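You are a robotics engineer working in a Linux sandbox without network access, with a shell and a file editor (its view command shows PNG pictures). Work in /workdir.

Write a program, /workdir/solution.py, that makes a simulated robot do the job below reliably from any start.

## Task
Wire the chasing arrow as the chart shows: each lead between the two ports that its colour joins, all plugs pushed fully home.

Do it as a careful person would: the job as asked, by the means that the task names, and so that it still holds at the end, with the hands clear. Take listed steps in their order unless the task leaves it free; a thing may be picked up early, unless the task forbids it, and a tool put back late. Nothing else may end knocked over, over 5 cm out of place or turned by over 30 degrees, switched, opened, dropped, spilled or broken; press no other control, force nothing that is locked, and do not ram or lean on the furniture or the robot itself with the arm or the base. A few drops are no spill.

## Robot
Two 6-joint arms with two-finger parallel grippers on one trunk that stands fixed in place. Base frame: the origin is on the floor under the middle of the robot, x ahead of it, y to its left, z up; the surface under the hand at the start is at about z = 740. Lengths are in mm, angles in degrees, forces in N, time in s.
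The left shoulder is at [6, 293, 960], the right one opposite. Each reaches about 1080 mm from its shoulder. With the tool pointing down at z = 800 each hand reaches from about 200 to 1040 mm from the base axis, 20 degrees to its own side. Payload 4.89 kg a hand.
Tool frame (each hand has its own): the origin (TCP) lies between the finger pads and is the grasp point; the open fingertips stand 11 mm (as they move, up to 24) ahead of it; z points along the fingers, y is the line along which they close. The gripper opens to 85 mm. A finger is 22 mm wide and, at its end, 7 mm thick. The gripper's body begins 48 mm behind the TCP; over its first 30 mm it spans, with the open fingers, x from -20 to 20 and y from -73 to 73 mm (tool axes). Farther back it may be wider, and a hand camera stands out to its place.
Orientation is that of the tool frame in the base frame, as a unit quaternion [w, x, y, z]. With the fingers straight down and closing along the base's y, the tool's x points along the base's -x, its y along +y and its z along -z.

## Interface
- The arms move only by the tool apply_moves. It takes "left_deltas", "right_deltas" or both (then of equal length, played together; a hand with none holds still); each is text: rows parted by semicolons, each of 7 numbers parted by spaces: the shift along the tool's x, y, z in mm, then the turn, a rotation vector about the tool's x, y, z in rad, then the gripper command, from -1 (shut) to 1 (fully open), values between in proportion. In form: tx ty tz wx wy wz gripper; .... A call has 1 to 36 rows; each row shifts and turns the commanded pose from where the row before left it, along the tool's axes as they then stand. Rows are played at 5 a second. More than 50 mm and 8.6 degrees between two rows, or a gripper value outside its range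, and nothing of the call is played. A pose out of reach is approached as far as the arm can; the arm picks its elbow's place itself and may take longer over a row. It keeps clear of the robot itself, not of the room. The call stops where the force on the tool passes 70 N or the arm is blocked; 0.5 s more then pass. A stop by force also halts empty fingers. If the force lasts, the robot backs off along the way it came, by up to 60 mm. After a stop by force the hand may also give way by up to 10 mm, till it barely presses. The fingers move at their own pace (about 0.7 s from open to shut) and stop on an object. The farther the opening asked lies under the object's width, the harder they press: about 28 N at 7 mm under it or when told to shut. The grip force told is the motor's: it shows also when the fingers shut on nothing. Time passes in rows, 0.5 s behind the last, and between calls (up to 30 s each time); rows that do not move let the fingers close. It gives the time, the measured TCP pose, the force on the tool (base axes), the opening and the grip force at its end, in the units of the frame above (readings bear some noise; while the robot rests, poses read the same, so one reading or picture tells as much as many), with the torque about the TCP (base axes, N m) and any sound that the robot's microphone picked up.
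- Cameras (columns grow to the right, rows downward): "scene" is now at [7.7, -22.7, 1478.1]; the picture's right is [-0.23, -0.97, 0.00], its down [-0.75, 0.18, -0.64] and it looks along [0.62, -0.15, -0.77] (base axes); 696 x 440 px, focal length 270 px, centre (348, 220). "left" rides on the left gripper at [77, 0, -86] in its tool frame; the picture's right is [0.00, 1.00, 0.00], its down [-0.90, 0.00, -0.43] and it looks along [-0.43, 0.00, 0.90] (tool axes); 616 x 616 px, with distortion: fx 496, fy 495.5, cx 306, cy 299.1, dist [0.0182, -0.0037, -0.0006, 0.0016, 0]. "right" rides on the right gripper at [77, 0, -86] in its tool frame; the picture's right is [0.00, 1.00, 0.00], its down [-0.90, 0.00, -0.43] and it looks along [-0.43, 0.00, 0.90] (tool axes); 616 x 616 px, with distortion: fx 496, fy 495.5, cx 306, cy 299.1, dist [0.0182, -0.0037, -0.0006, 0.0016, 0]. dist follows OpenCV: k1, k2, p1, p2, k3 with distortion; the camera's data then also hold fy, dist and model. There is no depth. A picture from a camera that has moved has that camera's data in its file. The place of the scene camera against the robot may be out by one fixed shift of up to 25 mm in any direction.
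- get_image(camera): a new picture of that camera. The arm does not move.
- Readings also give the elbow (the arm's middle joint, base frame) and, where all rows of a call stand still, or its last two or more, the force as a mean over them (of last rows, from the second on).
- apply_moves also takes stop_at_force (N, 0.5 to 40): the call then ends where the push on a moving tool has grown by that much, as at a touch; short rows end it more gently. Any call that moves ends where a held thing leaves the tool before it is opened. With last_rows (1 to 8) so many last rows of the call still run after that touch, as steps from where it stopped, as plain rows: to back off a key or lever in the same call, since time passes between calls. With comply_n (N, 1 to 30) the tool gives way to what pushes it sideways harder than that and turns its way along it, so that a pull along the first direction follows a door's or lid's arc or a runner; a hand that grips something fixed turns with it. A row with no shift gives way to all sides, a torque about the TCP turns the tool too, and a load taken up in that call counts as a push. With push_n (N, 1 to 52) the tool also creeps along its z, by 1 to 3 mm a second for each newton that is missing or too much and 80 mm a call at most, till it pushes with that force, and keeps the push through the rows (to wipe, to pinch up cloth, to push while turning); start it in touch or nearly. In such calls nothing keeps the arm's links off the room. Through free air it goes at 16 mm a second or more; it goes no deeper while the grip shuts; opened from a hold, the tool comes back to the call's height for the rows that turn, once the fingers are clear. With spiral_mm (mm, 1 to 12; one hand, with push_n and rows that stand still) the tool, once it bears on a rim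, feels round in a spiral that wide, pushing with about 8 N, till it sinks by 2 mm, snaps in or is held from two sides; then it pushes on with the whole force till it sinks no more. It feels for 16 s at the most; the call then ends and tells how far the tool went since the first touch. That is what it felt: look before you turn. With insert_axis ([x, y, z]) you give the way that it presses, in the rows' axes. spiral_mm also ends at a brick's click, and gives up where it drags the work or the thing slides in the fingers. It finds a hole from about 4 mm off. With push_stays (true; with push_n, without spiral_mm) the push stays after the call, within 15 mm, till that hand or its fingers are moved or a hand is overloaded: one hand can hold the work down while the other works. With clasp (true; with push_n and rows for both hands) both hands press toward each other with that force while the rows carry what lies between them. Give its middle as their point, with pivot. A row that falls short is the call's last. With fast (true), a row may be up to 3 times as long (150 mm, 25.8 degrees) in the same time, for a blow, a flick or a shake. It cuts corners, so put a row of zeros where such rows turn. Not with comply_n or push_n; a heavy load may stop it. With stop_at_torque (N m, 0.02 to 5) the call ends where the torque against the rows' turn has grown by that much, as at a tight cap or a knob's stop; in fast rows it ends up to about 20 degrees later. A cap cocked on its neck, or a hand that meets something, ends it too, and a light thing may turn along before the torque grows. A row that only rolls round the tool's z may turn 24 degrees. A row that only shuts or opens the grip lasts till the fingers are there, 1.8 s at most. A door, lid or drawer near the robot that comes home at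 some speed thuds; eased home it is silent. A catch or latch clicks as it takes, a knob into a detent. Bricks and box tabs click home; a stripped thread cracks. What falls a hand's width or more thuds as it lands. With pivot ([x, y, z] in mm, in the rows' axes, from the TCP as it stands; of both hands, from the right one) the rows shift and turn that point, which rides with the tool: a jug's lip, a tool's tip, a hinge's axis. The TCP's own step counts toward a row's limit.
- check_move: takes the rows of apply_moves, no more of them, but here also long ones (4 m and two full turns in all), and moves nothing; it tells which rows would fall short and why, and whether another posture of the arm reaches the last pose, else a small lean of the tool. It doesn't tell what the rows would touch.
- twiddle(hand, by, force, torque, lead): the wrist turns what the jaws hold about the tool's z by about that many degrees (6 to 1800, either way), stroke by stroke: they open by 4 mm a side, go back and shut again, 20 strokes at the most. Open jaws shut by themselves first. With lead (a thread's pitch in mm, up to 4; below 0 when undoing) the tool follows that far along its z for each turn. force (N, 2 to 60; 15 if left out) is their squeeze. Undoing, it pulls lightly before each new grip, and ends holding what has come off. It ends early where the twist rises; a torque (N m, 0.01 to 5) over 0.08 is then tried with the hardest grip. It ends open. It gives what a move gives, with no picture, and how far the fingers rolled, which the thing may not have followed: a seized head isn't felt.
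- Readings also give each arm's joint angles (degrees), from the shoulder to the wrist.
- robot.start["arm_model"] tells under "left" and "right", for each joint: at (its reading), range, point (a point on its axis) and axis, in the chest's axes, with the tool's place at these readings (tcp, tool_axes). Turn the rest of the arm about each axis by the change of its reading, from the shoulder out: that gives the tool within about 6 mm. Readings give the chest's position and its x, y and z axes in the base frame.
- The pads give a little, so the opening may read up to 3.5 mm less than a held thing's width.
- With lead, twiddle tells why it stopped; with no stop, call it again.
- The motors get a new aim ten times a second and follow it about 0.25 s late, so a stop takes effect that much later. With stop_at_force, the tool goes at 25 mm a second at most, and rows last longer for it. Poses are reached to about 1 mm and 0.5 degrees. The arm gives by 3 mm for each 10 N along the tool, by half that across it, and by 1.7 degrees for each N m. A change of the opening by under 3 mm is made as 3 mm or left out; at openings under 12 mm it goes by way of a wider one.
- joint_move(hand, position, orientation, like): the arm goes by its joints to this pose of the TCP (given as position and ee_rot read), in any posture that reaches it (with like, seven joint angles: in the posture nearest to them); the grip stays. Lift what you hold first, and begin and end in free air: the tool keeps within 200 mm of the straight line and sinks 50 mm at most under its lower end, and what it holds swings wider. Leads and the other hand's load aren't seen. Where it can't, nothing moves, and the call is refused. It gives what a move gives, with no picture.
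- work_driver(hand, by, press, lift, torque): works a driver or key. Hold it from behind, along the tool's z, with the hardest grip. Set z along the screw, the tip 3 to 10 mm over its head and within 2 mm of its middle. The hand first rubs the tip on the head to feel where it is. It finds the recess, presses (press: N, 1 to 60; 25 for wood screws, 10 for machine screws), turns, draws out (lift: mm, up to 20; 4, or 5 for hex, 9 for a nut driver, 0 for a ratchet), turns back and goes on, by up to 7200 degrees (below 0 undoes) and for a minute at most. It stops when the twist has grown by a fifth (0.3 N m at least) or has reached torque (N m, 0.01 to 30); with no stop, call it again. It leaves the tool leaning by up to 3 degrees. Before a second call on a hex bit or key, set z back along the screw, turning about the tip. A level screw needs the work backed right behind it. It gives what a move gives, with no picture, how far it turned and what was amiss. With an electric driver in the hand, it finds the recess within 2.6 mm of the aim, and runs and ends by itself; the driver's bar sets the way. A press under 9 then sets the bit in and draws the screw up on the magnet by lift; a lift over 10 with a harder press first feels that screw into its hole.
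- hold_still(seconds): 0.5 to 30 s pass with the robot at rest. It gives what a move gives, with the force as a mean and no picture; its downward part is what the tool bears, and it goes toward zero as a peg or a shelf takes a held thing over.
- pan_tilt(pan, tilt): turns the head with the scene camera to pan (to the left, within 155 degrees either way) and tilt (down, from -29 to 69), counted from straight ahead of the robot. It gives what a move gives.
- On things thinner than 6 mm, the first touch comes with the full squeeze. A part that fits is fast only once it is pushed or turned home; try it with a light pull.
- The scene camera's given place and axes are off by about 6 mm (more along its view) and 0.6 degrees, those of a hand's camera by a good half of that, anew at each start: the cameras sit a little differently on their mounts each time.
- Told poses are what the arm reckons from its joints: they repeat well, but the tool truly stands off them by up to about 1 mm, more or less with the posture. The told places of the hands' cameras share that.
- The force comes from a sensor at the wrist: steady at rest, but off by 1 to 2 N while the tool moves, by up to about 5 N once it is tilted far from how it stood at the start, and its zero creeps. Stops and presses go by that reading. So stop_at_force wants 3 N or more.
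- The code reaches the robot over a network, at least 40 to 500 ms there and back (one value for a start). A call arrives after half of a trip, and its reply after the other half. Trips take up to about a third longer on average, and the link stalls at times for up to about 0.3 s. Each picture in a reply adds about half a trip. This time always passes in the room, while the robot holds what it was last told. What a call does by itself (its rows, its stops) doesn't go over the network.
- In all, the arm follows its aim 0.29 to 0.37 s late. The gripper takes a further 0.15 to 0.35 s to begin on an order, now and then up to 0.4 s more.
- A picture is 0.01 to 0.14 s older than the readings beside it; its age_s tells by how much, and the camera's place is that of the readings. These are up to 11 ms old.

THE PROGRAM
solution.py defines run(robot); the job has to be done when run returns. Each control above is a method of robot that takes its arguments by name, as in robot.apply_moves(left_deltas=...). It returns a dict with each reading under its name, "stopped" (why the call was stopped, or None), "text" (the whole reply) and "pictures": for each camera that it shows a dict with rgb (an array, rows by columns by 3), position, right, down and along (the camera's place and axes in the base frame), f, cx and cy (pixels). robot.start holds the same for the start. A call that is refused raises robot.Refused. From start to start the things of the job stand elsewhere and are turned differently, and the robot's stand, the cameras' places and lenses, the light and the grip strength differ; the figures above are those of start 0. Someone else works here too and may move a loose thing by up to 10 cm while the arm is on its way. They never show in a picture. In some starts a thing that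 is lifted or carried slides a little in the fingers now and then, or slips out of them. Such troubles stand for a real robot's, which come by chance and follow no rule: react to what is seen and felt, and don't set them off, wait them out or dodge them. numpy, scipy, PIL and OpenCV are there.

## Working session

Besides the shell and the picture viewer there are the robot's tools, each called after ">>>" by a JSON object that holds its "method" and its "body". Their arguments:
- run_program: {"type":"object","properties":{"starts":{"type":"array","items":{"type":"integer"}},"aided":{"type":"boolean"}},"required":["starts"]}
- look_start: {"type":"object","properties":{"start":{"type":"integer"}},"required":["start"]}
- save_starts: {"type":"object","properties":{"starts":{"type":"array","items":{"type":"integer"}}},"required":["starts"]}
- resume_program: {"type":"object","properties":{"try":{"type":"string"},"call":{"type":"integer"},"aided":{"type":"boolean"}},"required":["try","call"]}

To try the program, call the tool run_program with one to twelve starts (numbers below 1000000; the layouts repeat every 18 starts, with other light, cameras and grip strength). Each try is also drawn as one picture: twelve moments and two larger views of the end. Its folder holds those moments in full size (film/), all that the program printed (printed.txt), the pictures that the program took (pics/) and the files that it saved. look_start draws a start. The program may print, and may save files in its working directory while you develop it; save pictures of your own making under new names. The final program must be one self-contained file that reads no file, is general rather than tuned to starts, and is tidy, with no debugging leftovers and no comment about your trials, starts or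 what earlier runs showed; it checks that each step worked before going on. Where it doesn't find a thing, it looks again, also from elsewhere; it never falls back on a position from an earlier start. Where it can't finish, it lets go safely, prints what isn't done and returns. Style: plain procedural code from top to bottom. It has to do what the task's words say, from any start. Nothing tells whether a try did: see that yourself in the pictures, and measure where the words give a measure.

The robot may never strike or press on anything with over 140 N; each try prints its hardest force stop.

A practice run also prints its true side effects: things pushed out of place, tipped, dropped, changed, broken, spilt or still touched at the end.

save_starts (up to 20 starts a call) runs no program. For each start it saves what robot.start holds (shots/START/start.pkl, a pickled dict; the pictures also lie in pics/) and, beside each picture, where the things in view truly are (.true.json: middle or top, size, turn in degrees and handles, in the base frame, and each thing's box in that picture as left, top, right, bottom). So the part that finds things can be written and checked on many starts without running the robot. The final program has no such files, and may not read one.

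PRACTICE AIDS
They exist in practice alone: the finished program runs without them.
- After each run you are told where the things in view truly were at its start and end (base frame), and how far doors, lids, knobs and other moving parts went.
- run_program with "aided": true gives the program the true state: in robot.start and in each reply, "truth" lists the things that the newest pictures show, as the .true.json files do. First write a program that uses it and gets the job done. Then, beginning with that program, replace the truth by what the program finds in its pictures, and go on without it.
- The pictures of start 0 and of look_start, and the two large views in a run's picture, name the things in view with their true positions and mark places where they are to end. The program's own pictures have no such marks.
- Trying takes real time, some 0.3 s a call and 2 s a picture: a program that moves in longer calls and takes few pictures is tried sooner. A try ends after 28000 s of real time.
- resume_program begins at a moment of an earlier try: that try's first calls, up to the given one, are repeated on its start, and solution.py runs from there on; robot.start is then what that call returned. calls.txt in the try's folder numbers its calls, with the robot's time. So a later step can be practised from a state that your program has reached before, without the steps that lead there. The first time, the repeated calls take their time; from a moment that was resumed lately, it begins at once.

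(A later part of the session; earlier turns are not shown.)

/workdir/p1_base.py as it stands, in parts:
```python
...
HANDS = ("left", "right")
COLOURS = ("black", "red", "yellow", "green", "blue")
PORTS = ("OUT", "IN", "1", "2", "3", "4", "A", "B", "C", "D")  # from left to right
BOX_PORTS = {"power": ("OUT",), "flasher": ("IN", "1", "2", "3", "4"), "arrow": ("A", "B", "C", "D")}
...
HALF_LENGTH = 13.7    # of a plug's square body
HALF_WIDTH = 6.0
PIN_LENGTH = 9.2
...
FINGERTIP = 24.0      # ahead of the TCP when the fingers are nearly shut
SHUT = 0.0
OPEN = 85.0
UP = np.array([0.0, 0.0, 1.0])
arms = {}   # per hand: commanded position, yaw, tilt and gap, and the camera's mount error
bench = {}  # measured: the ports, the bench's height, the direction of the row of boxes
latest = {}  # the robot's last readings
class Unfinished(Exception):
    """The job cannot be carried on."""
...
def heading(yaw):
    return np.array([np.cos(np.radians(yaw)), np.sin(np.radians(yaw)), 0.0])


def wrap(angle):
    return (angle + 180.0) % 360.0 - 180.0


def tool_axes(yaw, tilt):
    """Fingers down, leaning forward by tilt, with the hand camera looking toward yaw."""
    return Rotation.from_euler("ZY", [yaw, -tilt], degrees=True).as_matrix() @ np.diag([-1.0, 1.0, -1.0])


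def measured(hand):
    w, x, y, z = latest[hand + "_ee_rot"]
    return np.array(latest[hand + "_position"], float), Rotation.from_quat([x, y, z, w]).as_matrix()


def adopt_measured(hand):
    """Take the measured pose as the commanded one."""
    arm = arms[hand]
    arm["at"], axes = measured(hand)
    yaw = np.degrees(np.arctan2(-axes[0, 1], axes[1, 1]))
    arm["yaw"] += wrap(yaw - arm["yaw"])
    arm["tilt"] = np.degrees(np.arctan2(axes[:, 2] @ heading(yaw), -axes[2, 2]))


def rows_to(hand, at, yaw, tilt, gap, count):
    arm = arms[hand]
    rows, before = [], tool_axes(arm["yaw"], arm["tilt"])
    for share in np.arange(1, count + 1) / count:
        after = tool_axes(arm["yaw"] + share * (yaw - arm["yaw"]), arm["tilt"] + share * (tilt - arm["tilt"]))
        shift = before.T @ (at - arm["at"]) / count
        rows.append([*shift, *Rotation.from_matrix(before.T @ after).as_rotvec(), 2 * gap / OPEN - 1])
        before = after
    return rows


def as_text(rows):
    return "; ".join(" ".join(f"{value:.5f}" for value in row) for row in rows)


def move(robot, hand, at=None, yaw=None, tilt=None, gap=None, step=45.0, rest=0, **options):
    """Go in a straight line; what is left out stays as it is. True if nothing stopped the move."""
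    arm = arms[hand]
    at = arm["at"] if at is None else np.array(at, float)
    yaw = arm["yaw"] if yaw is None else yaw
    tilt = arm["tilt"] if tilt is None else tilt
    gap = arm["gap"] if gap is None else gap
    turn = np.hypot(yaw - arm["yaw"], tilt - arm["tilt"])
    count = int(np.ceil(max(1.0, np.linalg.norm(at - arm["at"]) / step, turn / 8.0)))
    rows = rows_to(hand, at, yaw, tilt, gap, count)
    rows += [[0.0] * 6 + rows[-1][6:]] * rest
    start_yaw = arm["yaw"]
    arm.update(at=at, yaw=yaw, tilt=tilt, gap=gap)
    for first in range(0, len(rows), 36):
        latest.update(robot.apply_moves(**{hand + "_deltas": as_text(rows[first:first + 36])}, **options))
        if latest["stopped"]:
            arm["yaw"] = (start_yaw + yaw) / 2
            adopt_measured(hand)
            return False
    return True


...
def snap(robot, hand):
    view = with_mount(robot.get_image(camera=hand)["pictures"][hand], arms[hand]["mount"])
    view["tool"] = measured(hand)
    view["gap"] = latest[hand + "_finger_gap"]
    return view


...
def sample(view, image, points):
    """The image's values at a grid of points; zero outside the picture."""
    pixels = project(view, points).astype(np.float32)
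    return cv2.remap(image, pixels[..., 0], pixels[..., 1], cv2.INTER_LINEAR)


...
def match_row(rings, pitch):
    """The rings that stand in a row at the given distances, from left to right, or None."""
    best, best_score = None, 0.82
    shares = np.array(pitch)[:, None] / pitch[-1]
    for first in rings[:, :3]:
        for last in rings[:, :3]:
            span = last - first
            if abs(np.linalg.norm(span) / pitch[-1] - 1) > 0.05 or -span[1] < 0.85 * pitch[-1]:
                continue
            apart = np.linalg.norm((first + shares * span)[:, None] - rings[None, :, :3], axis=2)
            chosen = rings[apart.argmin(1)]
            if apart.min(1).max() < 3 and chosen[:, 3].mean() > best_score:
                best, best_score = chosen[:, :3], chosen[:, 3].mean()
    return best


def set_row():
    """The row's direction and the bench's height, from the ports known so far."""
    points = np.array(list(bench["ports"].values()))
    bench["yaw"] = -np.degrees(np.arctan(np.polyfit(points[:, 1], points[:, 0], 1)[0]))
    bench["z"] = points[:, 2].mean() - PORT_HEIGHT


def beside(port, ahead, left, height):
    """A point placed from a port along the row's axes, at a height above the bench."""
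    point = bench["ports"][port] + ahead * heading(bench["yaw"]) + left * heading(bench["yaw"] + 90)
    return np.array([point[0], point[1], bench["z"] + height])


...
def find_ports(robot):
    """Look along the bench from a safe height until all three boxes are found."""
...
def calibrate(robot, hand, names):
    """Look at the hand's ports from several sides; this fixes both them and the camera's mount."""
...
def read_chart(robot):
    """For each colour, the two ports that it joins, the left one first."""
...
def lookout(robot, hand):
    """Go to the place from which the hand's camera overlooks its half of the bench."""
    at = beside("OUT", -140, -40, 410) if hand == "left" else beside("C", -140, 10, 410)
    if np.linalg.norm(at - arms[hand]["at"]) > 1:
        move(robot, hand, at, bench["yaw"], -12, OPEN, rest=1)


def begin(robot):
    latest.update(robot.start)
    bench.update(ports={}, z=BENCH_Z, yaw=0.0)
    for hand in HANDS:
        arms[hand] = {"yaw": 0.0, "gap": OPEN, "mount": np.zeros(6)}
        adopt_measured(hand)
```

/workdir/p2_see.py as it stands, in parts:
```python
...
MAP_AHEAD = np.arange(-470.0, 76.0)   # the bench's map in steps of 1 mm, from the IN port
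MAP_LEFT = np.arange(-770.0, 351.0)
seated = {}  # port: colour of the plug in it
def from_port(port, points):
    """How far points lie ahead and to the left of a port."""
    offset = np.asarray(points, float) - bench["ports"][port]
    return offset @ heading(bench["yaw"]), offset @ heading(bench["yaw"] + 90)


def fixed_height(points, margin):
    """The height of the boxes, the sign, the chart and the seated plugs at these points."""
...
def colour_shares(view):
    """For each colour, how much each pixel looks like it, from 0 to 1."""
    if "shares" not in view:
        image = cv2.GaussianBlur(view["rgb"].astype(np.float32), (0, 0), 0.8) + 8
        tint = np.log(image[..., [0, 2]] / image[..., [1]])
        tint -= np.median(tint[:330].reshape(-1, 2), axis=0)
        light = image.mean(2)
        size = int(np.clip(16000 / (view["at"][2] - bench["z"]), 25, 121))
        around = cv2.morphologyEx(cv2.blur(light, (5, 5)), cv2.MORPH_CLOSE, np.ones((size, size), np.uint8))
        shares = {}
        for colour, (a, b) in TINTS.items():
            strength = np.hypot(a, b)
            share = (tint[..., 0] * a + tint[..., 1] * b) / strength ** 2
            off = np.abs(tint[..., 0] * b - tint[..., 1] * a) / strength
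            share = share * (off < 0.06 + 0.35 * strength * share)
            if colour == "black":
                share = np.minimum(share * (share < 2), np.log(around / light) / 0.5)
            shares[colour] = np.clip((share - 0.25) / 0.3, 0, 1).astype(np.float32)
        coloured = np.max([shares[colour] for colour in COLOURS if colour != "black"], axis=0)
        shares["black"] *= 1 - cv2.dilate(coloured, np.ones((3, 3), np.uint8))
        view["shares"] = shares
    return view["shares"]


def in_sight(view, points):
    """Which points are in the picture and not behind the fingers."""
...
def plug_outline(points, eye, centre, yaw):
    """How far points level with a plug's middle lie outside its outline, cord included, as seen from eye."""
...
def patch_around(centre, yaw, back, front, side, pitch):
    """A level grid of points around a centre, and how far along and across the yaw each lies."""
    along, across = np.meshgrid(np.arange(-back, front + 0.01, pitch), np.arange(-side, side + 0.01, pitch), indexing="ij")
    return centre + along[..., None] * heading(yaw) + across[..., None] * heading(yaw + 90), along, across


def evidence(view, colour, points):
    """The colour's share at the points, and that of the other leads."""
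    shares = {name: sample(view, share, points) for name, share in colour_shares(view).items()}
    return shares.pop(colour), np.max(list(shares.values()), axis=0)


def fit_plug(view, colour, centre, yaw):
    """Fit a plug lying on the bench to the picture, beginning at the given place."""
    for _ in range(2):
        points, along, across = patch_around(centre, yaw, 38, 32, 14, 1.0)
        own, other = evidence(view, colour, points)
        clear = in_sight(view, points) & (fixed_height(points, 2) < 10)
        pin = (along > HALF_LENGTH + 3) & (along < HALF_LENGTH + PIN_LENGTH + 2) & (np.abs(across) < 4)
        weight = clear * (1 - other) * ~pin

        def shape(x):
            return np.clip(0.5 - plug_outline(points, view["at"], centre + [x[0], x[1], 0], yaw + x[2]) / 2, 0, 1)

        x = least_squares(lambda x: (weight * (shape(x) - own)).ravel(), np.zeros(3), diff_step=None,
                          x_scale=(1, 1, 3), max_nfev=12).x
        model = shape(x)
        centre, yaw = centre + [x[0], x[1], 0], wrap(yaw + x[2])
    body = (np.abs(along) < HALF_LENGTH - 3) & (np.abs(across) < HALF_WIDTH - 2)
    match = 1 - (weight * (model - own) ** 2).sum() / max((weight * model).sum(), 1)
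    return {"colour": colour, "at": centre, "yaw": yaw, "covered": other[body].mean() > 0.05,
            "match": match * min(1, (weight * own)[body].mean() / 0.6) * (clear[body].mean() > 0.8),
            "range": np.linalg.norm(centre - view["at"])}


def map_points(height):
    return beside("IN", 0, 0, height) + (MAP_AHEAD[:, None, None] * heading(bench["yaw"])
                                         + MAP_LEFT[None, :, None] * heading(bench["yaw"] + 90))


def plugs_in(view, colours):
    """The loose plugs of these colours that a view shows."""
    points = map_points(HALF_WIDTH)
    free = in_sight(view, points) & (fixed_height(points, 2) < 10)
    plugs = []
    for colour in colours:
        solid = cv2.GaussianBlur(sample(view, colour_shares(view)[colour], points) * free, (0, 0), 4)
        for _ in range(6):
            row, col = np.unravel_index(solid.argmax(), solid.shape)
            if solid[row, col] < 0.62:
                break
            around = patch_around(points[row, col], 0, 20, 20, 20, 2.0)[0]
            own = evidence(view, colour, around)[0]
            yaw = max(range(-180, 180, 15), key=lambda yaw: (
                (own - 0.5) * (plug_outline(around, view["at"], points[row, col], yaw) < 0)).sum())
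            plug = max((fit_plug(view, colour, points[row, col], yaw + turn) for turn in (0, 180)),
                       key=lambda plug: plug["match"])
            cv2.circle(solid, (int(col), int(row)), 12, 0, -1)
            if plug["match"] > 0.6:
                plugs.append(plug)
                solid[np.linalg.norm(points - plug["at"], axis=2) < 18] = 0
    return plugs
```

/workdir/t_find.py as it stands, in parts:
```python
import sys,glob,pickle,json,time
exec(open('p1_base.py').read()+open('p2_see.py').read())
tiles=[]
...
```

View /workdir/v/a.png

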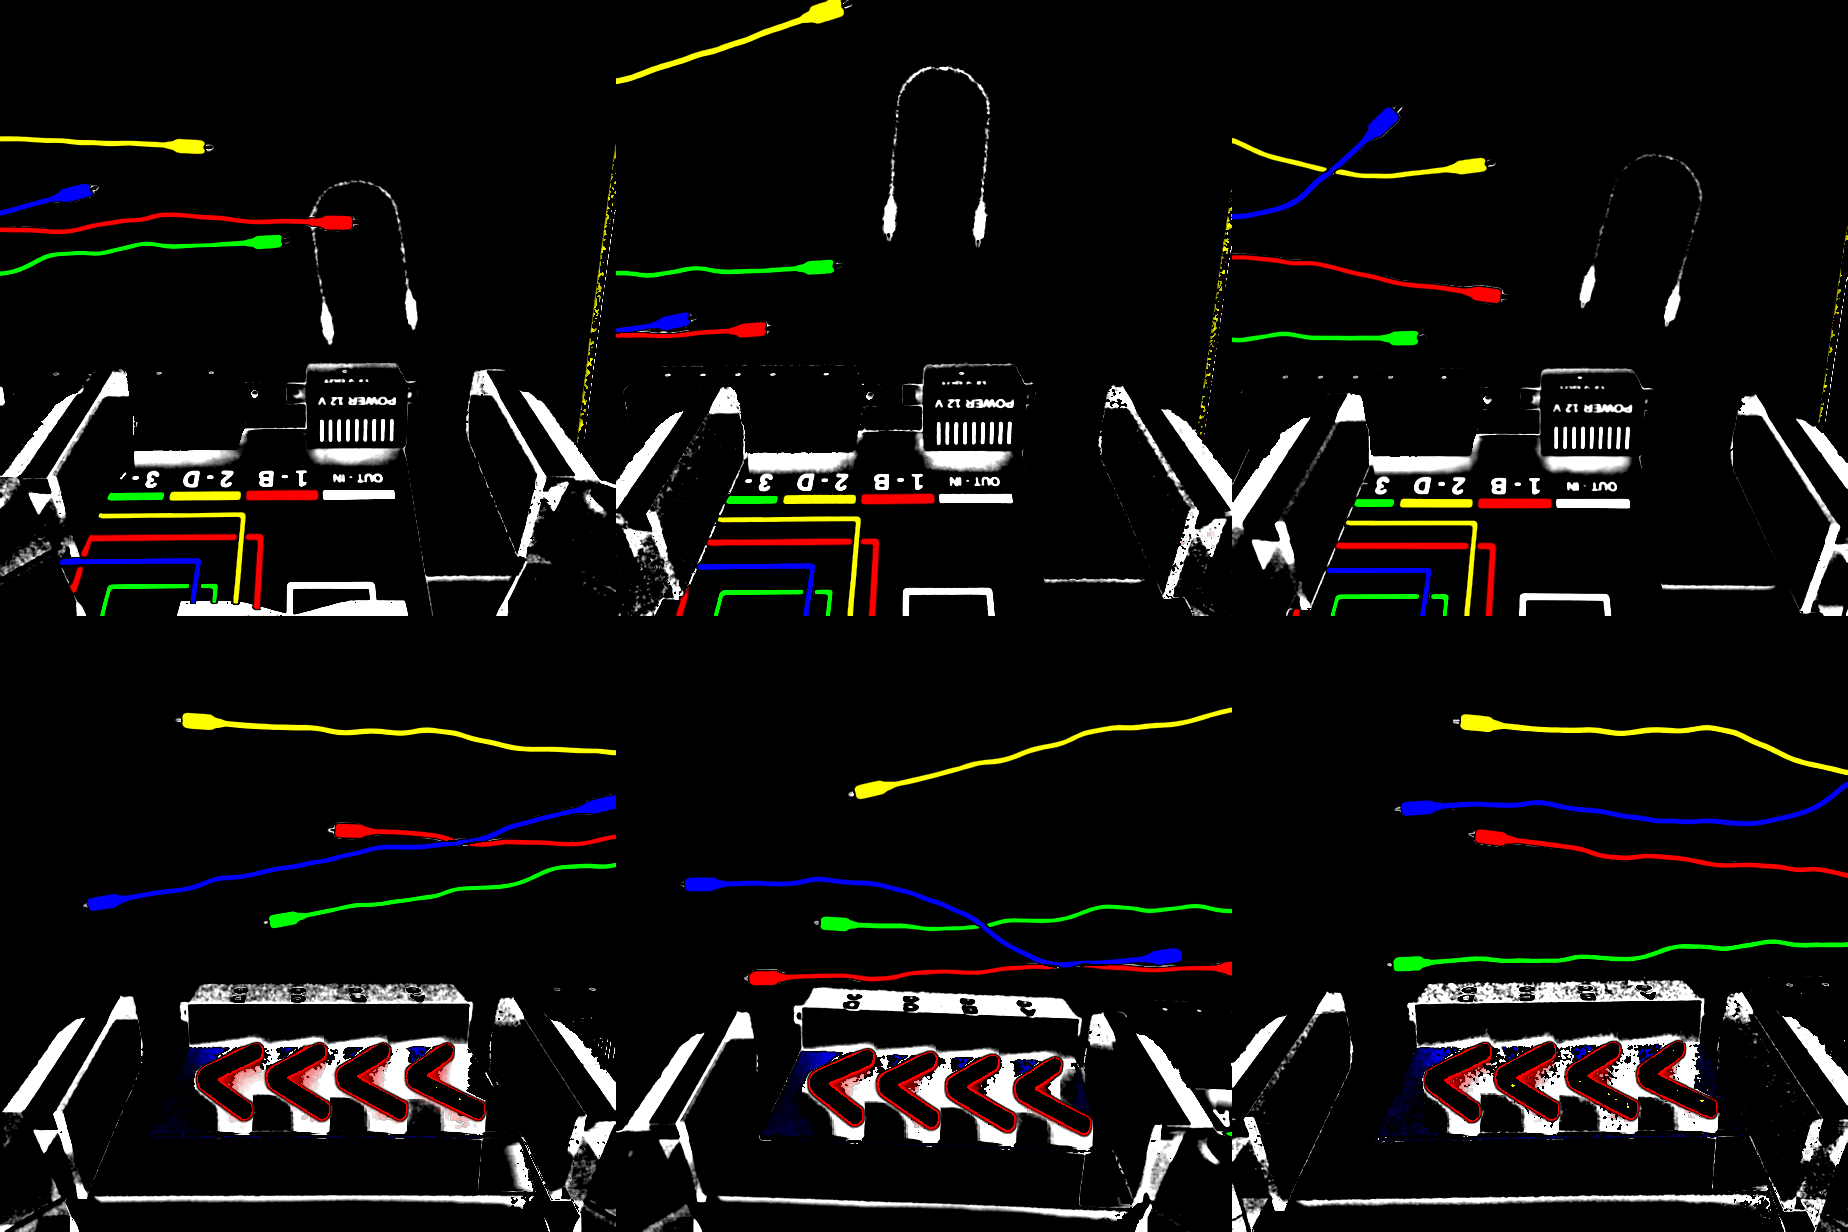

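```bash
cd /workdir && python3 - <<'EOF'
import re
s=open('p1_base.py').read()
s=s.replace('''    arm["at"], axes = measured(hand)
    yaw =''','''    arm["at"], arm["axes"] = measured(hand)
    axes = arm["axes"]
    yaw =''')
s=s.replace('''    rows, before = [], tool_axes(arm["yaw"], arm["tilt"])''','''    rows, before = [], arm["axes"]''')
s=s.replace('''    arm.update(at=at, yaw=yaw, tilt=tilt, gap=gap)''','''    arm.update(at=at, yaw=yaw, tilt=tilt, gap=gap, axes=tool_axes(yaw, tilt))''')
s=s.replace('''    at = beside("OUT", -140, -40, 410) if hand == "left" else beside("C", -140, 10, 410)
    if np.linalg.norm(at - arms[hand]["at"]) > 1:
        move(robot, hand, at, bench["yaw"], -12, OPEN, rest=1)''','''    at = beside("OUT", -150, -40, 460) if hand == "left" else beside("C", -150, 10, 460)
    if np.linalg.norm(at - arms[hand]["at"]) > 10:
        move(robot, hand, at, bench["yaw"], -12, OPEN, rest=1)
        adopt_measured(hand)''')
open('p1_base.py','w').write(s)

s=open('p2_see.py').read()
s=s.replace('''        around = cv2.morphologyEx(cv2.blur(light, (5, 5)), cv2.MORPH_CLOSE, np.ones((size, size), np.uint8))
''','''        around = cv2.morphologyEx(cv2.blur(light, (5, 5)), cv2.MORPH_CLOSE, np.ones((size, size), np.uint8))
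        darkness = np.log(np.maximum(around, 0.8 * np.median(light[:330])) / light)
''')
s=s.replace('''                share = np.minimum(share * (share < 2), np.log(around / light) / 0.5)''','''                share = np.minimum(share * (share < 2) * np.interp(size, [35, 70], [2, 1]), darkness / 0.55)''')
s=s.replace('''    match = 1 - (weight * (model - own) ** 2).sum() / max((weight * model).sum(), 1)''','''    misses = weight * (model - own) ** 2 * np.where(model > own, 1.5, 0.5)
    match = 1 - misses.sum() / max((weight * model).sum(), 1)''')
s=s.replace('''np.zeros(3), diff_step=None,
                          x_scale=(1, 1, 3), max_nfev=12).x''','''np.zeros(3), max_nfev=12).x''')
s=s.replace('''< 18] = 0''','''< 23] = 0''')
s+='''

def best_plugs(plugs, wanted):
    """Of the sightings, the best for each plug, and no more of a colour than are wanted."""
    chosen = []
    for plug in sorted(plugs, key=lambda plug: plug["range"] / 5000 - plug["match"]):
        same = [other for other in chosen if other["colour"] == plug["colour"]]
        if len(same) < wanted[plug["colour"]] and all(np.linalg.norm(other["at"] - plug["at"]) > 14 for other in same):
            chosen.append(plug)
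    return chosen


def lead_map(views):
    """For each colour, where it lies on the bench, each place taken from the nearest view of it."""
    points = map_points(3)
    cover = {colour: np.zeros(points.shape[:2], np.float32) for colour in COLOURS}
    nearest = np.where(fixed_height(points, 3) < 50, np.inf, 0)
    for view in views:
        distance = np.linalg.norm(points - view["at"], axis=2)
        better = in_sight(view, points) & (distance < nearest)
        nearest[better] = distance[better]
        for colour, share in colour_shares(view).items():
            cover[colour][better] = sample(view, share, points)[better]
    return cover


def on_map(layer, points):
    ahead, left = from_port("IN", points)
    return ndimage.map_coordinates(layer, [ahead - MAP_AHEAD[0], left - MAP_LEFT[0]], order=1)


def trace_cord(cover, plug):
    """Follow the cord from the plug: its distance from the plug's middle, place and direction, every 5 mm."""
    others = np.max([cover[colour] for colour in COLOURS if colour != plug["colour"]], axis=0)
    likely = cv2.GaussianBlur(np.maximum(cover[plug["colour"]], 0.4 * others), (0, 0), 1.2)
    point, yaw, cord = plug["at"] - 25 * heading(plug["yaw"]), plug["yaw"], []
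    for distance in range(30, 400, 5):
        turns = yaw + np.arange(-30, 31, 3.0)
        probes = point - np.array([[reach * heading(turn) for reach in (5, 8, 12, 16)] for turn in turns])
        scores = on_map(likely, probes).mean(1) - 0.002 * np.abs(turns - yaw)
        if scores.max() < 0.2:
            break
        yaw = turns[scores.argmax()]
        point = point - 5 * heading(yaw)
        cord.append((distance, point, wrap(yaw)))
    return cord


def shift_along(view, colour, centre, yaw, start, end, side):
    """How far ahead of centre the plug seems to lie, going by its outline between start and end, and the match."""
    points, _, _ = patch_around(centre, yaw, -start, end, side, 0.4)
    own, other = evidence(view, colour, points)
    shifts = np.arange(-12, 12.01, 0.25)
    misses = [np.average((np.clip(0.5 - plug_outline(points, view["at"], centre + shift * heading(yaw), yaw), 0, 1)
                          - own) ** 2, weights=1.001 - other) for shift in shifts]
    return shifts[np.argmin(misses)], 1 - min(misses)
'''
open('p2_see.py','w').write(s)
EOF
cat > p3_do.py <<'EOF'


# ---------------------------------------------------------------- choosing a hold

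GRIP_BACK = 4.0    # the plug is held this far behind its middle, so that the fingers stay off the box
PLUG_GAP = 22.0
CORD_GAP = 16.0
MAX_YAW = 135.0


def hand_outline(gap):
    """Points on the outside of the hand and its camera, in the tool frame."""
    heights = (0, 4, 51, 72, 88, 102, 110, 250)  # above the fingertips
    depths = (11, 11, 14, 20, 20, 22, 46, 48)
    widths = (gap / 2 + 7.5, gap / 2 + 14, min(gap / 2 + 32, 73), max(57, gap / 2 + 31), 70, 70, 50, 48)
    round_ = np.linspace(0, 2 * np.pi, 48, endpoint=False)
    square = np.c_[np.cos(round_), np.sin(round_)] / np.maximum(np.abs(np.cos(round_)), np.abs(np.sin(round_)))[:, None]
    levels = [np.c_[square * [np.interp(h, heights, depths), np.interp(h, heights, widths)], np.full(48, FINGERTIP - h)]
              for h in np.r_[0:104:4.0]]
    levels += [np.c_[48 * np.cos(round_), 48 * np.sin(round_), np.full(48, z)] for z in (-78, -120, -160, -200)]
    levels.append(np.c_[square * 25 + [77, 0], np.full(48, -62)])
    return np.vstack(levels)


def tips_at(point, height):
    """The TCP's place with the fingertips at this height over a point of the bench."""
    return np.array([point[0], point[1], bench["z"] + FINGERTIP + height])


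def hand_fits(at, yaw, gap):
    points = at + hand_outline(gap) @ tool_axes(yaw, 0).T
    height = fixed_height(points, 2.5)
    return ((height == 0) | (points[:, 2] - bench["z"] > height + 2.5)).all()


def in_the_way(cover, colour, points, across, own_width):
    """Which points are taken by a lead, leaving out the colour's own strip in the middle."""
    shares = [on_map(cover[name], points) * ((name != colour) | (np.abs(across) > own_width)) for name in COLOURS]
    return np.max(shares, axis=0) > 0.5


def room_for_fingers(cover, colour, point, yaw, gap, own_width):
    points, _, across = patch_around(point, yaw, 14, 14, gap / 2 + 9, 1.0)
    return in_the_way(cover, colour, points, across, own_width).sum() < 6


def clear_of_plugs(plugs, point, yaw, gap):
    """No other loose plug lies where the fingers go down."""
    for plug in plugs:
        offsets = patch_around(plug["at"], plug["yaw"], 22, 22, HALF_WIDTH, 2.0)[0] - point
        if ((np.abs(offsets @ heading(yaw)) < 13) & (np.abs(offsets @ heading(yaw + 90)) < gap / 2 + 15)).any():
            return False
    return True


def within_turn(yaw, limit):
    """The yaw, or the opposite one if it lies beyond the limit; the fingers close alike in both."""
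    return wrap(yaw) if abs(wrap(yaw)) <= limit else wrap(yaw + 180)


def find_holds(cover, plug, others):
    """The ways to take a plug, the best first. Only a square hold is good for pushing it in."""
    colour, holds = plug["colour"], []
    yaw = within_turn(plug["yaw"], MAX_YAW)
    point = plug["at"] - GRIP_BACK * heading(plug["yaw"])
    if not plug["covered"] and clear_of_plugs(others, point, yaw, PLUG_GAP):
        free = all(room_for_fingers(cover, colour, centre, yaw, PLUG_GAP, 10) for centre in (point, plug["at"]))
        height = 1.2 if free else 5.5  # else the fingertips stay above the cords beside it
        if hand_fits(tips_at(point, height), yaw, PLUG_GAP):
            holds.append({"point": point, "yaw": yaw, "height": height, "gap": PLUG_GAP, "width": 2 * HALF_WIDTH,
                          "distance": 0, "square": free and abs(plug["yaw"]) <= MAX_YAW})
    last = 0
    for distance, point, direction in trace_cord(cover, plug):
        yaw = within_turn(direction, 100)
        if (distance >= max(45, last + 25) and on_map(cover[colour], point[None])[0] > 0.4
                and room_for_fingers(cover, colour, point, yaw, CORD_GAP, 7)
                and clear_of_plugs(others, point, yaw, CORD_GAP) and hand_fits(tips_at(point, 0), yaw, CORD_GAP)):
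            holds.append({"point": point, "yaw": yaw, "height": -1.5, "gap": CORD_GAP, "width": 3.4,
                          "distance": distance, "square": False, "direction": direction})
            last = distance
    return holds


def clear_spot(cover, plug, near, anchor):
    """A place close to near where the plug can lie with room around it and without straining its cord."""
    points = map_points(HALF_WIDTH)[::2, ::2]
    across = (points - plug["at"]) @ heading(plug["yaw"] + 90)
    room = 2 * ndimage.distance_transform_edt(~in_the_way(cover, plug["colour"], points, across, 25))
    ahead, left = from_port("IN", points)
    score = np.minimum(room, 42) - 0.12 * np.linalg.norm(points - near, axis=2)
    if anchor:
        port, span = anchor
        reach = max(span, np.linalg.norm(plug["at"] - bench["ports"][port]))
        score -= 0.4 * np.maximum(np.linalg.norm(points - bench["ports"][port], axis=2) - reach, 0)
    score[(ahead > -80) | (ahead < -340) | (left < MAP_LEFT[0] + 130) | (left > MAP_LEFT[-1] - 70)] = -np.inf
    return points[np.unravel_index(score.argmax(), score.shape)]


# ---------------------------------------------------------------- handling

def hand_for(port):
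    return "right" if port in BOX_PORTS["arrow"] else "left"


def make_room(robot, hand, point):
    """Move the other hand outward if it is too near to a point that this hand goes to."""
    other, side = ("right", -1) if hand == "left" else ("left", 1)
    missing = 240 - side * (arms[other]["at"][1] - point[1])
    if missing > 0:
        move(robot, other, arms[other]["at"] + [0, side * (missing + 30), 0])


def look_over(robot, hand, point, yaw):
    """Take a picture with the open hand over a point, or as near to it as the boxes allow."""
    at = tips_at(point, 85)
    while not hand_fits(at - 5 * UP, yaw, OPEN):
        at = at - 10 * heading(bench["yaw"])
    make_room(robot, hand, at)
    move(robot, hand, at, yaw, 0, OPEN, rest=1)
    adopt_measured(hand)
    return snap(robot, hand)


def survey(robot, wanted):
    """Overlook the bench; where plugs are missing, look from other places too."""
    colours = [colour for colour in COLOURS if wanted[colour]]
    for hand in HANDS:
        lookout(robot, hand)
    views = [snap(robot, hand) for hand in HANDS]
    sightings = [plug for view in views for plug in plugs_in(view, colours)]
    for port, ahead, left, height in (("1", -90, 0, 260), ("B", -90, 0, 260), ("D", -70, -110, 260), ("OUT", -70, 0, 260),
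                                      ("IN", -270, 0, 380), ("C", -270, 0, 380)):
        if len(best_plugs(sightings, wanted)) == sum(wanted.values()):
            break
        move(robot, hand_for(port), beside(port, ahead, left, height), bench["yaw"], -5, rest=1)
        views.append(snap(robot, hand_for(port)))
        sightings += plugs_in(views[-1], colours)
    for hand in HANDS:
        lookout(robot, hand)
    return views, best_plugs(sightings, wanted)


def holding(hand, width):
    return abs(latest[hand + "_finger_gap"] - width) < 1.5


def tip_height(hand):
    return measured(hand)[0][2] - FINGERTIP - bench["z"]


def lower(robot, hand, height):
    """Go down till the fingertips are at this height or touch something, and stay just off it."""
    arm = arms[hand]
    free = move(robot, hand, tips_at(arm["at"], height), step=5, stop_at_force=4)
    if not free or height < 0:
        move(robot, hand, arm["at"] + (measured(hand)[0][2] - arm["at"][2] + 0.5) * UP)


def let_go(robot, hand, gap):
    """Open the fingers a little and go straight up."""
    move(robot, hand, gap=gap, rest=1)
    move(robot, hand, tips_at(arms[hand]["at"], max(85, tip_height(hand))), step=20, rest=1)


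def take(robot, hand, hold):
    """Shut the fingers on a plug or its cord. True if they have it."""
    move(robot, hand, gap=hold["gap"])
    make_room(robot, hand, hold["point"])
    move(robot, hand, tips_at(hold["point"], 80), hold["yaw"], 0)
    lower(robot, hand, hold["height"])
    if tip_height(hand) < max(hold["height"], 0) + 2.8:
        move(robot, hand, gap=SHUT, rest=2)
        if holding(hand, hold["width"]):
            return True
    let_go(robot, hand, hold["gap"])
    return False


def carry(robot, hand, point, yaw, height):
    """Lift, draw back from the boxes and go over to a point. False if the cord caught or the hold was lost."""
    make_room(robot, hand, point)
    start = tips_at(arms[hand]["at"], height)
    back = start - max(from_port("IN", start)[0] + 55, 0) * heading(bench["yaw"])
    legs = [(start, None)] + [(back, None)] * (np.linalg.norm(back - start) > 1) + [(tips_at(point, height), yaw)]
    return all(move(robot, hand, at, turn, stop_at_force=5) for at, turn in legs)


def set_down(robot, hand, hold):
    if latest[hand + "_finger_gap"] > 1.5:
        lower(robot, hand, max(hold["height"], 0) + 1)
    let_go(robot, hand, hold["gap"])


def draw_clear(robot, hand, cover, plug, hold, anchor):
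    """Bring a plug that cannot be taken squarely to a free place, turned so that it can."""
    arm = arms[hand]
    turn = -np.sign(plug["yaw"]) * 70 * (abs(plug["yaw"]) > MAX_YAW)
    near = plug["at"]
    if hold["distance"] and plug["covered"]:
        out = -40 * heading(hold["direction"])
        if hand_fits(arm["at"] + out, arm["yaw"], CORD_GAP):
            move(robot, hand, tips_at(arm["at"] + out, 8), stop_at_force=5)
            near = near + out
    spot = clear_spot(cover, plug, near, anchor)
    if hold["distance"] > 70:
        shift = (spot - plug["at"]) * (0.5 + hold["distance"] / 100)
        target = hold["point"] + shift * min(1, 130 / max(np.linalg.norm(shift), 1))
    else:
        target = spot + Rotation.from_euler("z", turn, degrees=True).apply(hold["point"] - plug["at"])
    target = target - max(from_port("IN", target)[0] + 65, 0) * heading(bench["yaw"])
    carry(robot, hand, target, arm["yaw"] + turn, 40)
    set_down(robot, hand, hold)


def held_offsets(robot, hand, colour, drop):
    """How far ahead of their places the held plug's front and back seem to lie."""
    view = snap(robot, hand)
    yaw = arms[hand]["yaw"]
    centre = view["tool"][0] + GRIP_BACK * heading(yaw) - drop * UP
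    return (shift_along(view, colour, centre, yaw, 4, 28, 3)[0], shift_along(view, colour, centre, yaw, -30, -4, 5)[0])


def push_home(robot, hand):
    """Feel for the port and push the plug in. True if the hand went as far as a seated plug lets it."""
    forward = measured(hand)[1].T @ heading(bench["yaw"])
    latest.update(robot.apply_moves(**{hand + "_deltas": as_text([[0.0] * 6 + [-1.0]] * 3)},
                                    push_n=21, spiral_mm=5, insert_axis=forward.tolist()))
    adopt_measured(hand)


def seat_gap(robot, port, colour):
    """How far the plug in a port stands off its box, or None if no plug of that colour is in it."""
    hand = hand_for(port)
    move(robot, hand, tips_at(beside(port, -HALF_LENGTH - GRIP_BACK, 0, 0), 85), bench["yaw"], 0, PLUG_GAP, rest=1)
    centre = bench["ports"][port] - HALF_LENGTH * heading(bench["yaw"])
    shift, match = shift_along(snap(robot, hand), colour, centre, bench["yaw"], -30, 0, 8)
    return -shift if match > 0.8 else None


def plug_in(robot, hand, cover, plug, hold, port, anchor):
    """Carry the held plug to its port and push it home, or else set it down again."""
    arm, colour = arms[hand], plug["colour"]
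    drop = tip_height(hand) + FINGERTIP - HALF_WIDTH  # of the plug's middle below the TCP
    held_offsets(robot, hand, colour, drop)
    seat = bench["ports"][port] - (HALF_LENGTH + GRIP_BACK) * heading(bench["yaw"]) + drop * UP
    before = seat - (PIN_LENGTH + 7) * heading(bench["yaw"])
    if carry(robot, hand, beside(port, -55, 0, 0), bench["yaw"], 45):
        held_offsets(robot, hand, colour, drop)
        if (move(robot, hand, before + (arm["at"][2] - before[2]) * UP, stop_at_force=5)
                and move(robot, hand, before, stop_at_force=5, rest=1)):
            push_home(robot, hand)
            if from_port(port, arm["at"])[0] > from_port(port, seat)[0] - 4:
                let_go(robot, hand, PLUG_GAP)
                return
            move(robot, hand, before)
    if holding(hand, hold["width"]):
        carry(robot, hand, clear_spot(cover, plug, arm["at"], anchor), arm["yaw"], 45)
    set_down(robot, hand, hold)


def port_for(plug, plugs, ports):
    """The free port of the lead's two that this plug is to go to."""
    free = [port for port in ports if port not in seated]
    mates = [other for other in plugs if other is not plug and other["colour"] == plug["colour"]]
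    if len(free) == 2 and mates:
        return free[0] if plug["at"][1] > mates[0]["at"][1] else free[1]
    return min(free, key=lambda port: np.linalg.norm(bench["ports"][port] - plug["at"]))


def wire(robot, chart):
    setbacks = dict.fromkeys(PORTS, 0)
    for _ in range(60):
        if len(seated) == len(PORTS):
            return
        wanted = {colour: sum(port not in seated for port in ports) for colour, ports in chart.items()}
        views, plugs = survey(robot, wanted)
        if not plugs:
            raise Unfinished("no loose plug is to be seen")
        for plug in plugs:
            plug["port"] = port_for(plug, plugs, chart[plug["colour"]])
        plug = max(plugs, key=lambda plug: from_port("IN", plug["at"])[0] - 60 * setbacks[plug["port"]]
                   - 1000 * (plug["colour"] == "black"))
        port, colour, hand = plug["port"], plug["colour"], hand_for(plug["port"])
        others = [other for other in plugs if other is not plug]
        views.append(look_over(robot, hand, plug["at"] - GRIP_BACK * heading(plug["yaw"]), within_turn(plug["yaw"], MAX_YAW)))
        seen = [other for other in plugs_in(views[-1], [colour]) if np.linalg.norm(other["at"] - plug["at"]) < 20]
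        if not seen:
            setbacks[port] += 1
            continue
        plug = max(seen, key=lambda plug: plug["match"])
        cover = lead_map(views)
        holds = find_holds(cover, plug, others)
        if not holds or not take(robot, hand, hold := holds[setbacks[port] // 2 % len(holds)]):
            setbacks[port] += 1
            continue
        setbacks[port] = 0
        span = np.linalg.norm(np.subtract(*(bench["ports"][name] for name in chart[colour])))
        anchor = next(((name, span) for name in chart[colour] if name in seated), None)
        if not hold["square"]:
            draw_clear(robot, hand, cover, plug, hold, anchor)
            continue
        plug_in(robot, hand, cover, plug, hold, port, anchor)
        gap = seat_gap(robot, port, colour)
        if gap is not None:
            seated[port] = colour


def run(robot):
    begin(robot)
    find_ports(robot)
    calibrate(robot, "right", PORTS[6:])
    lookout(robot, "right")
    calibrate(robot, "left", PORTS[:6])
    set_row()
    wire(robot, read_chart(robot))
    for hand in HANDS:
        lookout(robot, hand)
EOF
cat > dev2.py <<'EOF'


# ================= development logging
import pickle, copy
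_n=[0]; _truth=[None]
def _r(x):
    if isinstance(x,np.ndarray): return np.round(x,1).tolist()
    if isinstance(x,(float,np.floating)): return round(float(x),2)
    if isinstance(x,dict): return {k:_r(v) for k,v in x.items()} if 'rgb' not in x and 'red' not in x else '.'
    if isinstance(x,(list,tuple)): return [_r(v) for v in x]
    return x
_log=open('log.txt','w')
def _p(*a): print('%.0f'%latest.get('clock',0),*a,file=_log,flush=True)
class _Robot:
    def __init__(s,r): s.r=r; s.start=r.start; s.Refused=r.Refused; s.n=0
    def get_image(s,**k):
        s.n+=1; x=s.r.get_image(**k); _truth[0]=x.get('truth'); return x
    def apply_moves(s,**k):
        s.n+=1; x=s.r.apply_moves(**k); h='left' if 'left_deltas' in k else 'right'
        if x['stopped'] or x.get('heard'):
            _p('   #%d'%s.n,h,'STOP:',str(x['stopped'])[:70],'| heard',x.get('heard'),x[h+'_position'],'F',x[h+'_force'],'gap',x[h+'_finger_gap'],x[h+'_gripper_force'],[v for kk,v in x.items() if 'since' in kk])
        return x
    def __getattr__(s,n):
        s.n+=1; return getattr(s.r,n)
_R=[None]
_snap=snap
def snap(robot,hand):
    v=_snap(robot,hand)
    if 'chart' in bench or _n[0]:
        pickle.dump({'view':{k:x for k,x in v.items() if k not in('grey','picture')},'bench':bench,'arms':arms,'seated':seated,'truth':_truth[0],'hand':hand,'call':_R[0].n},open('v_%03d.pkl'%_n[0],'wb')); _n[0]+=1
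    return v
def _wrap(name,fmt):
    f=globals()[name]
    def g(*a,**k):
        r=f(*a,**k); _p('#%d v%d'%(_R[0].n,_n[0]-1),name,fmt(a,r)); return r
    globals()[name]=g
def _held(a,r):
    s=str(_r(r))
    if _truth[0]:
        tcp,ax=measured(a[1]); ts=[t for t in _truth[0] if t['name']==a[2]+' plug']
        if ts:
            t=min(ts,key=lambda t:np.linalg.norm(t['centre']-tcp)); d=ax.T@(t['centre']-tcp)
            s+=' true ahead %.1f side %.1f drop %.1f (exp %.1f) tilt %s dyaw %.0f'%(-d[0],d[1],d[2],a[3],t['tilt'],wrap(t['yaw']+90-arms[a[1]]['yaw']))
    return s
def _seat(a,r):
    s='%s %s'%(a[1:],_r(r))
    if _truth[0]:
        ts=[t for t in _truth[0] if t['name']==a[2]+' plug']
        if ts:
            t=min(ts,key=lambda t:np.linalg.norm(t['centre']-bench['ports'][a[1]])); s+=' true %s %s %s port %s'%(t['centre'],t['yaw'],t['tilt'],_r(bench['ports'][a[1]]))
    return s
def _chart(a,r):
    bench['chart']=r; return str(r)
_wrap('read_chart',_chart)
_wrap('survey',lambda a,r:'%d views, %d/%d plugs, worst %.2f'%(len(r[0]),len(r[1]),sum(a[1].values()),min([p['match'] for p in r[1]] or [0])))
_wrap('find_holds',lambda a,r:'%s u,v %s yaw %.0f m %.2f cov %d -> %s'%(a[1]['colour'],_r(from_port('IN',a[1]['at'])),a[1]['yaw'],a[1]['match'],a[1]['covered'],[('SQ' if h['square'] else h['distance']) for h in r]))
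_wrap('take',lambda a,r:'%s s=%s %s tip %.1f gap %s F %s'%(a[1],a[2]['distance'],r,tip_height(a[1]),latest[a[1]+'_finger_gap'],latest[a[1]+'_gripper_force']))
_wrap('held_offsets',_held)
_wrap('seat_gap',_seat)
_wrap('clear_spot',lambda a,r:str(_r(from_port('IN',r))))
_run=run
def run(robot):
    _R[0]=_Robot(robot)
    try: _run(_R[0])
    finally: print('end',latest['clock'],'calls',_R[0].n,len(seated))
EOF
python3 t_find.py | cut -c1-330; cat p1_base.py p2_see.py p3_do.py dev2.py > solution.py; python3 -c "import ast;ast.parse(open('solution.py').read())"; python3 --version
```

```text
0 14 1.5s bla [-2.1 -0.3] -0 m0.95 | bla [-2.  -0.6] -3 m0.94 | bla [-7.  -3.6] -5 m0.85 | bla [-4.8 -1.9] -2 m0.90 | red [-1.9 -1.5] -1 m0.98 | yel [-1.9  0.2] 1 m0.97 | gre [-1.4 -1.7] -1 m0.97 | blu [-1.6 -0.4] 0 m0.98 | bla [ 151.  -646.3] 166 m0.74 | bla [ 172.1 -642.5] -32 m0.87 | red [1.2 0.1] 1 m0.98 | yel [0.2 0.3] -0 m
1 13 1.2s bla [-1.2  0.9] -2 m0.93 | bla [-0.6  0.4] 0 m0.94 | bla [-5.9  2.9] -1 m0.89 | red [-0.5  0.2] -2 m0.98 | yel [0.1 0.2] 2 m0.97 | gre [ 0.5 -0.7] -1 m0.97 | blu [ 0.2 -1.6] 0 m0.98 | bla [ 214.5 -576. ] -151 m0.77 | bla [ 237.3 -572.2] 15 m0.89 | red [1. 1.] 1 m0.98 | yel [-0.4  0.6] -1 m0.98 | gre [ 1.7 -3.8] 171 m0.
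2 13 1.3s bla [ 0.9 -0.3] -1 m0.94 | bla [ 0.4 -0.2] 1 m0.96 | bla [-3.4 -1.7] -3 m0.88 | red [ 1.3 -2.1] -1 m0.98 | yel [ 0.8 -0.9] 0 m0.98 | gre [ 1.3 -1.9] -1 m0.97 | blu [ 0.8 -1.9] 1 m0.97 | bla [ 153.2 -643.7] 174 m0.76 | bla [ 171.9 -640.8] -11 m0.74 | red [-0.1  1.1] 1 m0.98 | yel [0.5 0.9] -1 m0.97 | gre [-0.1  0.9] 1 m
3 13 1.4s bla [1. 1.] -0 m0.93 | bla [0.1 1.4] 1 m0.93 | red [1.3 1.4] -0 m0.96 | red [ 1.  -8.5] -0 m0.81 | yel [ 1.3 -0.6] 0 m0.98 | gre [1.2 0.2] -0 m0.98 | blu [ 1.3 -1.5] 1 m0.97 | bla [  87.4 -669.7] 3 m0.71 | red [-1.3  1.8] 0 m0.98 | yel [-1.1  1.1] -0 m0.97 | gre [-1.4  1.9] 1 m0.97 | blu [-1.3  2.3] 0 m0.98 | blu [-1.4
4 11 1.2s bla [1.  0.4] 1 m0.92 | bla [1.4 0.1] -1 m0.94 | red [ 1.5 -0.1] -1 m0.98 | yel [ 0.7 -1.2] 1 m0.97 | gre [ 1.4 -1.1] -0 m0.97 | blu [ 0.7 -0.6] -0 m0.98 | bla [ 146.5 -659.1] 162 m0.73 | red [0.2 1.2] 1 m0.98 | yel [-0.5  1.1] -1 m0.98 | gre [-0.5  1.4] 2 m0.98 | blu [0.1 1.1] -0 m0.98
5 13 1.3s bla [0.9 0.8] -2 m0.95 | bla [0.5 0.5] 1 m0.96 | red [1.2 0.1] -1 m0.97 | yel [0.5 0.6] 0 m0.98 | gre [ 0.8 -1.1] -1 m0.97 | blu [ 1.  -0.3] -1 m0.98 | bla [ 195.2 -609.4] -162 m0.77 | bla [ 217.1 -605.8] 5 m0.87 | bla [ 239.3 -310.3] -160 m0.66 | red [ 0.8 -0.3] 1 m0.98 | yel [0.6 0.1] -1 m0.97 | gre [ 0.4 -0.4] 1 m0.
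6 15 1.5s bla [-1.4 -1.1] -1 m0.93 | bla [-2.4 -1. ] 0 m0.93 | bla [-5.7 -0.3] -0 m0.88 | red [-1.8 -2.2] -1 m0.97 | yel [-1.5 -1.5] 2 m0.97 | gre [-1.3 -1.8] -1 m0.98 | blu [-1.5 -2.4] -1 m0.97 | bla [ 204.6 -615.4] 9 m0.68 | bla [ 190.2 -615.4] -17 m0.85 | red [ 0.1 -0.6] 2 m0.97 | yel [-0.1 -0.4] -1 m0.97 | gre [0.7 0.2] 1 m0
7 12 1.2s bla [-1.2  0. ] -0 m0.96 | bla [-0.9 -0.4] -3 m0.95 | red [-0.7 -0.2] 0 m0.98 | yel [ 0.1 -0.3] 1 m0.97 | gre [-0.2 -0.1] -0 m0.98 | blu [ 0.1 -0.7] 1 m0.97 | bla [ 135.  -617.6] 172 m0.78 | bla [ 157. -614.] -4 m0.61 | red [ 0.9 -0.5] 1 m0.98 | yel [0.2 0.1] 0 m0.98 | gre [0.6 0.1] 1 m0.98 | blu [ 0.  -0.6] -0 m0.98
8 13 1.2s bla [-0.5  0.3] 2 m0.94 | bla [-0.  -0.4] -0 m0.95 | bla [-4.4  1. ] 2 m0.86 | red [ 0.3 -1.7] -1 m0.98 | yel [-0.3 -1.3] -0 m0.98 | gre [-0.2 -1. ] -1 m0.98 | blu [ 0.  -2.4] -0 m0.98 | bla [ 152.2 -651.2] -155 m0.74 | bla [ 174.3 -647.7] 25 m0.61 | red [ 0.  -2.2] 1 m0.98 | yel [0.2 0.2] -2 m0.97 | gre [-0.  -1.9] 1 
9 11 1.1s bla [0.3 0.6] -0 m0.95 | bla [0.1 2.7] 4 m0.90 | red [0.6 0.5] -2 m0.97 | yel [ 0.2 -0.3] 1 m0.98 | gre [ 1.1 -1.5] -1 m0.97 | blu [ 1.3 -0. ] 0 m0.97 | bla [ 127.9 -697.8] -157 m0.75 | bla [ 150.  -694.8] 16 m0.67 | red [1.4 0.2] 1 m0.98 | yel [ 0.6 -0.2] -0 m0.98 | blu [ 1.  -0.3] -0 m0.97
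10 15 1.3s bla [-0.4 -0.6] -0 m0.93 | bla [-0.3  0.1] 2 m0.94 | bla [-5.  -1.6] 2 m0.87 | bla [-3.6 -1.6] -0 m0.89 | red [ 0.7 -0.8] -1 m0.98 | yel [ 0.4 -1.6] -0 m0.97 | gre [-0.1 -1. ] 1 m0.98 | blu [ 0.2 -2. ] -2 m0.96 | bla [ 154.5 -655.7] 177 m0.74 | bla [ 176.3 -651.9] -22 m0.91 | red [ 0.4 -0.5] 2 m0.97 | yel [-0.4 -1. ] 
Python 3.13.15
```

>>> {"method": "run_program", "body": {"starts": [0,3], "aided": true}}

```text
start 0: the program crashed; ended at 93 s after 53 calls; force stops 0; side effects: arrow green lead is still touched; picture: runs/014_start0/film.png
truly, at the start (base frame, mm): yellow lead middle [474.0, -157.0, 742.0]; yellow plug middle [446.0, 97.0, 746.0], turned 7.0 degrees; yellow plug middle [503.0, -412.0, 746.0], turned -174.0 degrees; blue lead middle [567.0, -188.0, 742.0]; blue plug middle [531.0, 66.0, 746.0], turned 9.0 degrees; blue plug middle [604.0, -441.0, 746.0], turned -172.0 degrees; red lead middle [638.0, -259.0, 742.0]; red plug middle [627.0, -3.0, 746.0], turned 3.0 degrees; red plug middle [651.0, -515.0, 746.0], turned -178.0 degrees; green lead middle [711.0, -305.0, 742.0]; green plug middle [677.0, -51.0, 746.0], turned 7.0 degrees; green plug middle [744.0, -559.0, 746.0], turned -172.0 degrees; black lead middle [546.0, 118.0, 742.0]; black plug middle [611.0, 181.0, 746.0], turned -62.0 degrees; black plug middle [653.0, 101.0, 746.0], turned -62.0 degrees
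truly, at the end (base frame, mm): yellow lead middle [474.0, -157.0, 742.0]; yellow plug middle [446.0, 97.0, 746.0], turned 7.0 degrees; yellow plug middle [503.0, -412.0, 746.0], turned -174.0 degrees; blue lead middle [567.0, -188.0, 742.0]; blue plug middle [531.0, 66.0, 746.0], turned 9.0 degrees; blue plug middle [604.0, -441.0, 746.0], turned -172.0 degrees; red lead middle [638.0, -259.0, 742.0]; red plug middle [627.0, -3.0, 746.0], turned 3.0 degrees; red plug middle [651.0, -515.0, 746.0], turned -178.0 degrees; green lead middle [711.0, -304.0, 742.0]; green plug middle [677.0, -51.0, 746.0], turned 7.0 degrees; green plug middle [744.0, -558.0, 746.0], turned -173.0 degrees; black lead middle [546.0, 118.0, 742.0]; black plug middle [611.0, 181.0, 746.0], turned -62.0 degrees; black plug middle [653.0, 101.0, 746.0], turned -62.0 degrees; wiring chart middle [941.0, 7.0, 873.0], turned -90.0 degrees
end 92.4 calls 53 0
Traceback (most recent call last):
  File "solution.py", line 934, in run
    try: _run(_R[0])
         ~~~~^^^^^^^
  File "solution.py", line 868, in run
    wire(robot, read_chart(robot))
    ~~~~^^^^^^^^^^^^^^^^^^^^^^^^^^
  File "solution.py", line 853, in wire
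    draw_clear(robot, hand, cover, plug, hold, anchor)
    ~~~~~~~~~~^^^^^^^^^^^^^^^^^^^^^^^^^^^^^^^^^^^^^^^^
  File "solution.py", line 764, in draw_clear
    carry(robot, hand, target, arm["yaw"] + turn, 40)
    ~~~~~^^^^^^^^^^^^^^^^^^^^^^^^^^^^^^^^^^^^^^^^^^^^
  File "solution.py", line 737, in carry
    legs = [(start, None)] + [(back, None)] * (np.linalg.norm(back - start) > 1) + [(tips_at(point, height), yaw)]
                             ~~~~~~~~~~~~~~~^~~~~~~~~~~~~~~~~~~~~~~~~~~~~~~~~~~~
TypeError: can't multiply sequence by non-int of type 'numpy.bool'

start 3: the program crashed; ended at 66 s after 49 calls; force stops 0; side effects: arrow green lead b is still touched; picture: runs/014_start3/film.png
truly, at the start (base frame, mm): yellow lead middle [517.0, -113.0, 742.0]; yellow plug middle [535.0, 143.0, 746.0], turned -4.0 degrees; yellow plug middle [500.0, -368.0, 746.0], turned 176.0 degrees; blue lead middle [630.0, -225.0, 743.0]; blue plug middle [579.0, 26.0, 746.0], turned 13.0 degrees; blue plug middle [676.0, -477.0, 746.0], turned -170.0 degrees; red lead middle [610.0, 33.0, 742.0]; red plug middle [611.0, 288.0, 746.0], turned -2.0 degrees; red plug middle [603.0, -223.0, 746.0], turned 178.0 degrees; green lead middle [655.0, -37.0, 742.0]; green plug middle [630.0, 217.0, 746.0], turned 3.0 degrees; green plug middle [695.0, -291.0, 746.0], turned -170.0 degrees; black lead middle [623.0, 308.0, 742.0]; black plug middle [706.0, 367.0, 746.0], turned -81.0 degrees; black plug middle [720.0, 278.0, 746.0], turned -81.0 degrees; wiring chart middle [939.0, 150.0, 873.0], turned -90.0 degrees
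truly, at the end (base frame, mm): yellow lead middle [517.0, -113.0, 742.0]; yellow plug middle [535.0, 143.0, 746.0], turned -4.0 degrees; yellow plug middle [500.0, -368.0, 746.0], turned 176.0 degrees; blue lead middle [630.0, -225.0, 743.0]; blue plug middle [579.0, 26.0, 746.0], turned 13.0 degrees; blue plug middle [676.0, -477.0, 746.0], turned -170.0 degrees; red lead middle [610.0, 33.0, 742.0]; red plug middle [611.0, 288.0, 746.0], turned -2.0 degrees; red plug middle [603.0, -223.0, 746.0], turned 178.0 degrees; green lead middle [655.0, -37.0, 742.0]; green plug middle [630.0, 217.0, 746.0], turned 3.0 degrees; green plug middle [695.0, -291.0, 746.0], turned -170.0 degrees; black lead middle [623.0, 308.0, 742.0]; black plug middle [706.0, 367.0, 746.0], turned -81.0 degrees; black plug middle [720.0, 278.0, 746.0], turned -81.0 degrees
end 66.3 calls 49 0
Traceback (most recent call last):
  File "solution.py", line 934, in run
    try: _run(_R[0])
         ~~~~^^^^^^^
  File "solution.py", line 868, in run
    wire(robot, read_chart(robot))
    ~~~~^^^^^^^^^^^^^^^^^^^^^^^^^^
  File "solution.py", line 855, in wire
    plug_in(robot, hand, cover, plug, hold, port, anchor)
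    ~~~~~~~^^^^^^^^^^^^^^^^^^^^^^^^^^^^^^^^^^^^^^^^^^^^^^
  File "solution.py", line 800, in plug_in
    if carry(robot, hand, beside(port, -55, 0, 0), bench["yaw"], 45):
       ~~~~~^^^^^^^^^^^^^^^^^^^^^^^^^^^^^^^^^^^^^^^^^^^^^^^^^^^^^^^^
  File "solution.py", line 737, in carry
    legs = [(start, None)] + [(back, None)] * (np.linalg.norm(back - start) > 1) + [(tips_at(point, height), yaw)]
                             ~~~~~~~~~~~~~~~^~~~~~~~~~~~~~~~~~~~~~~~~~~~~~~~~~~~
TypeError: can't multiply sequence by non-int of type 'numpy.bool'
```

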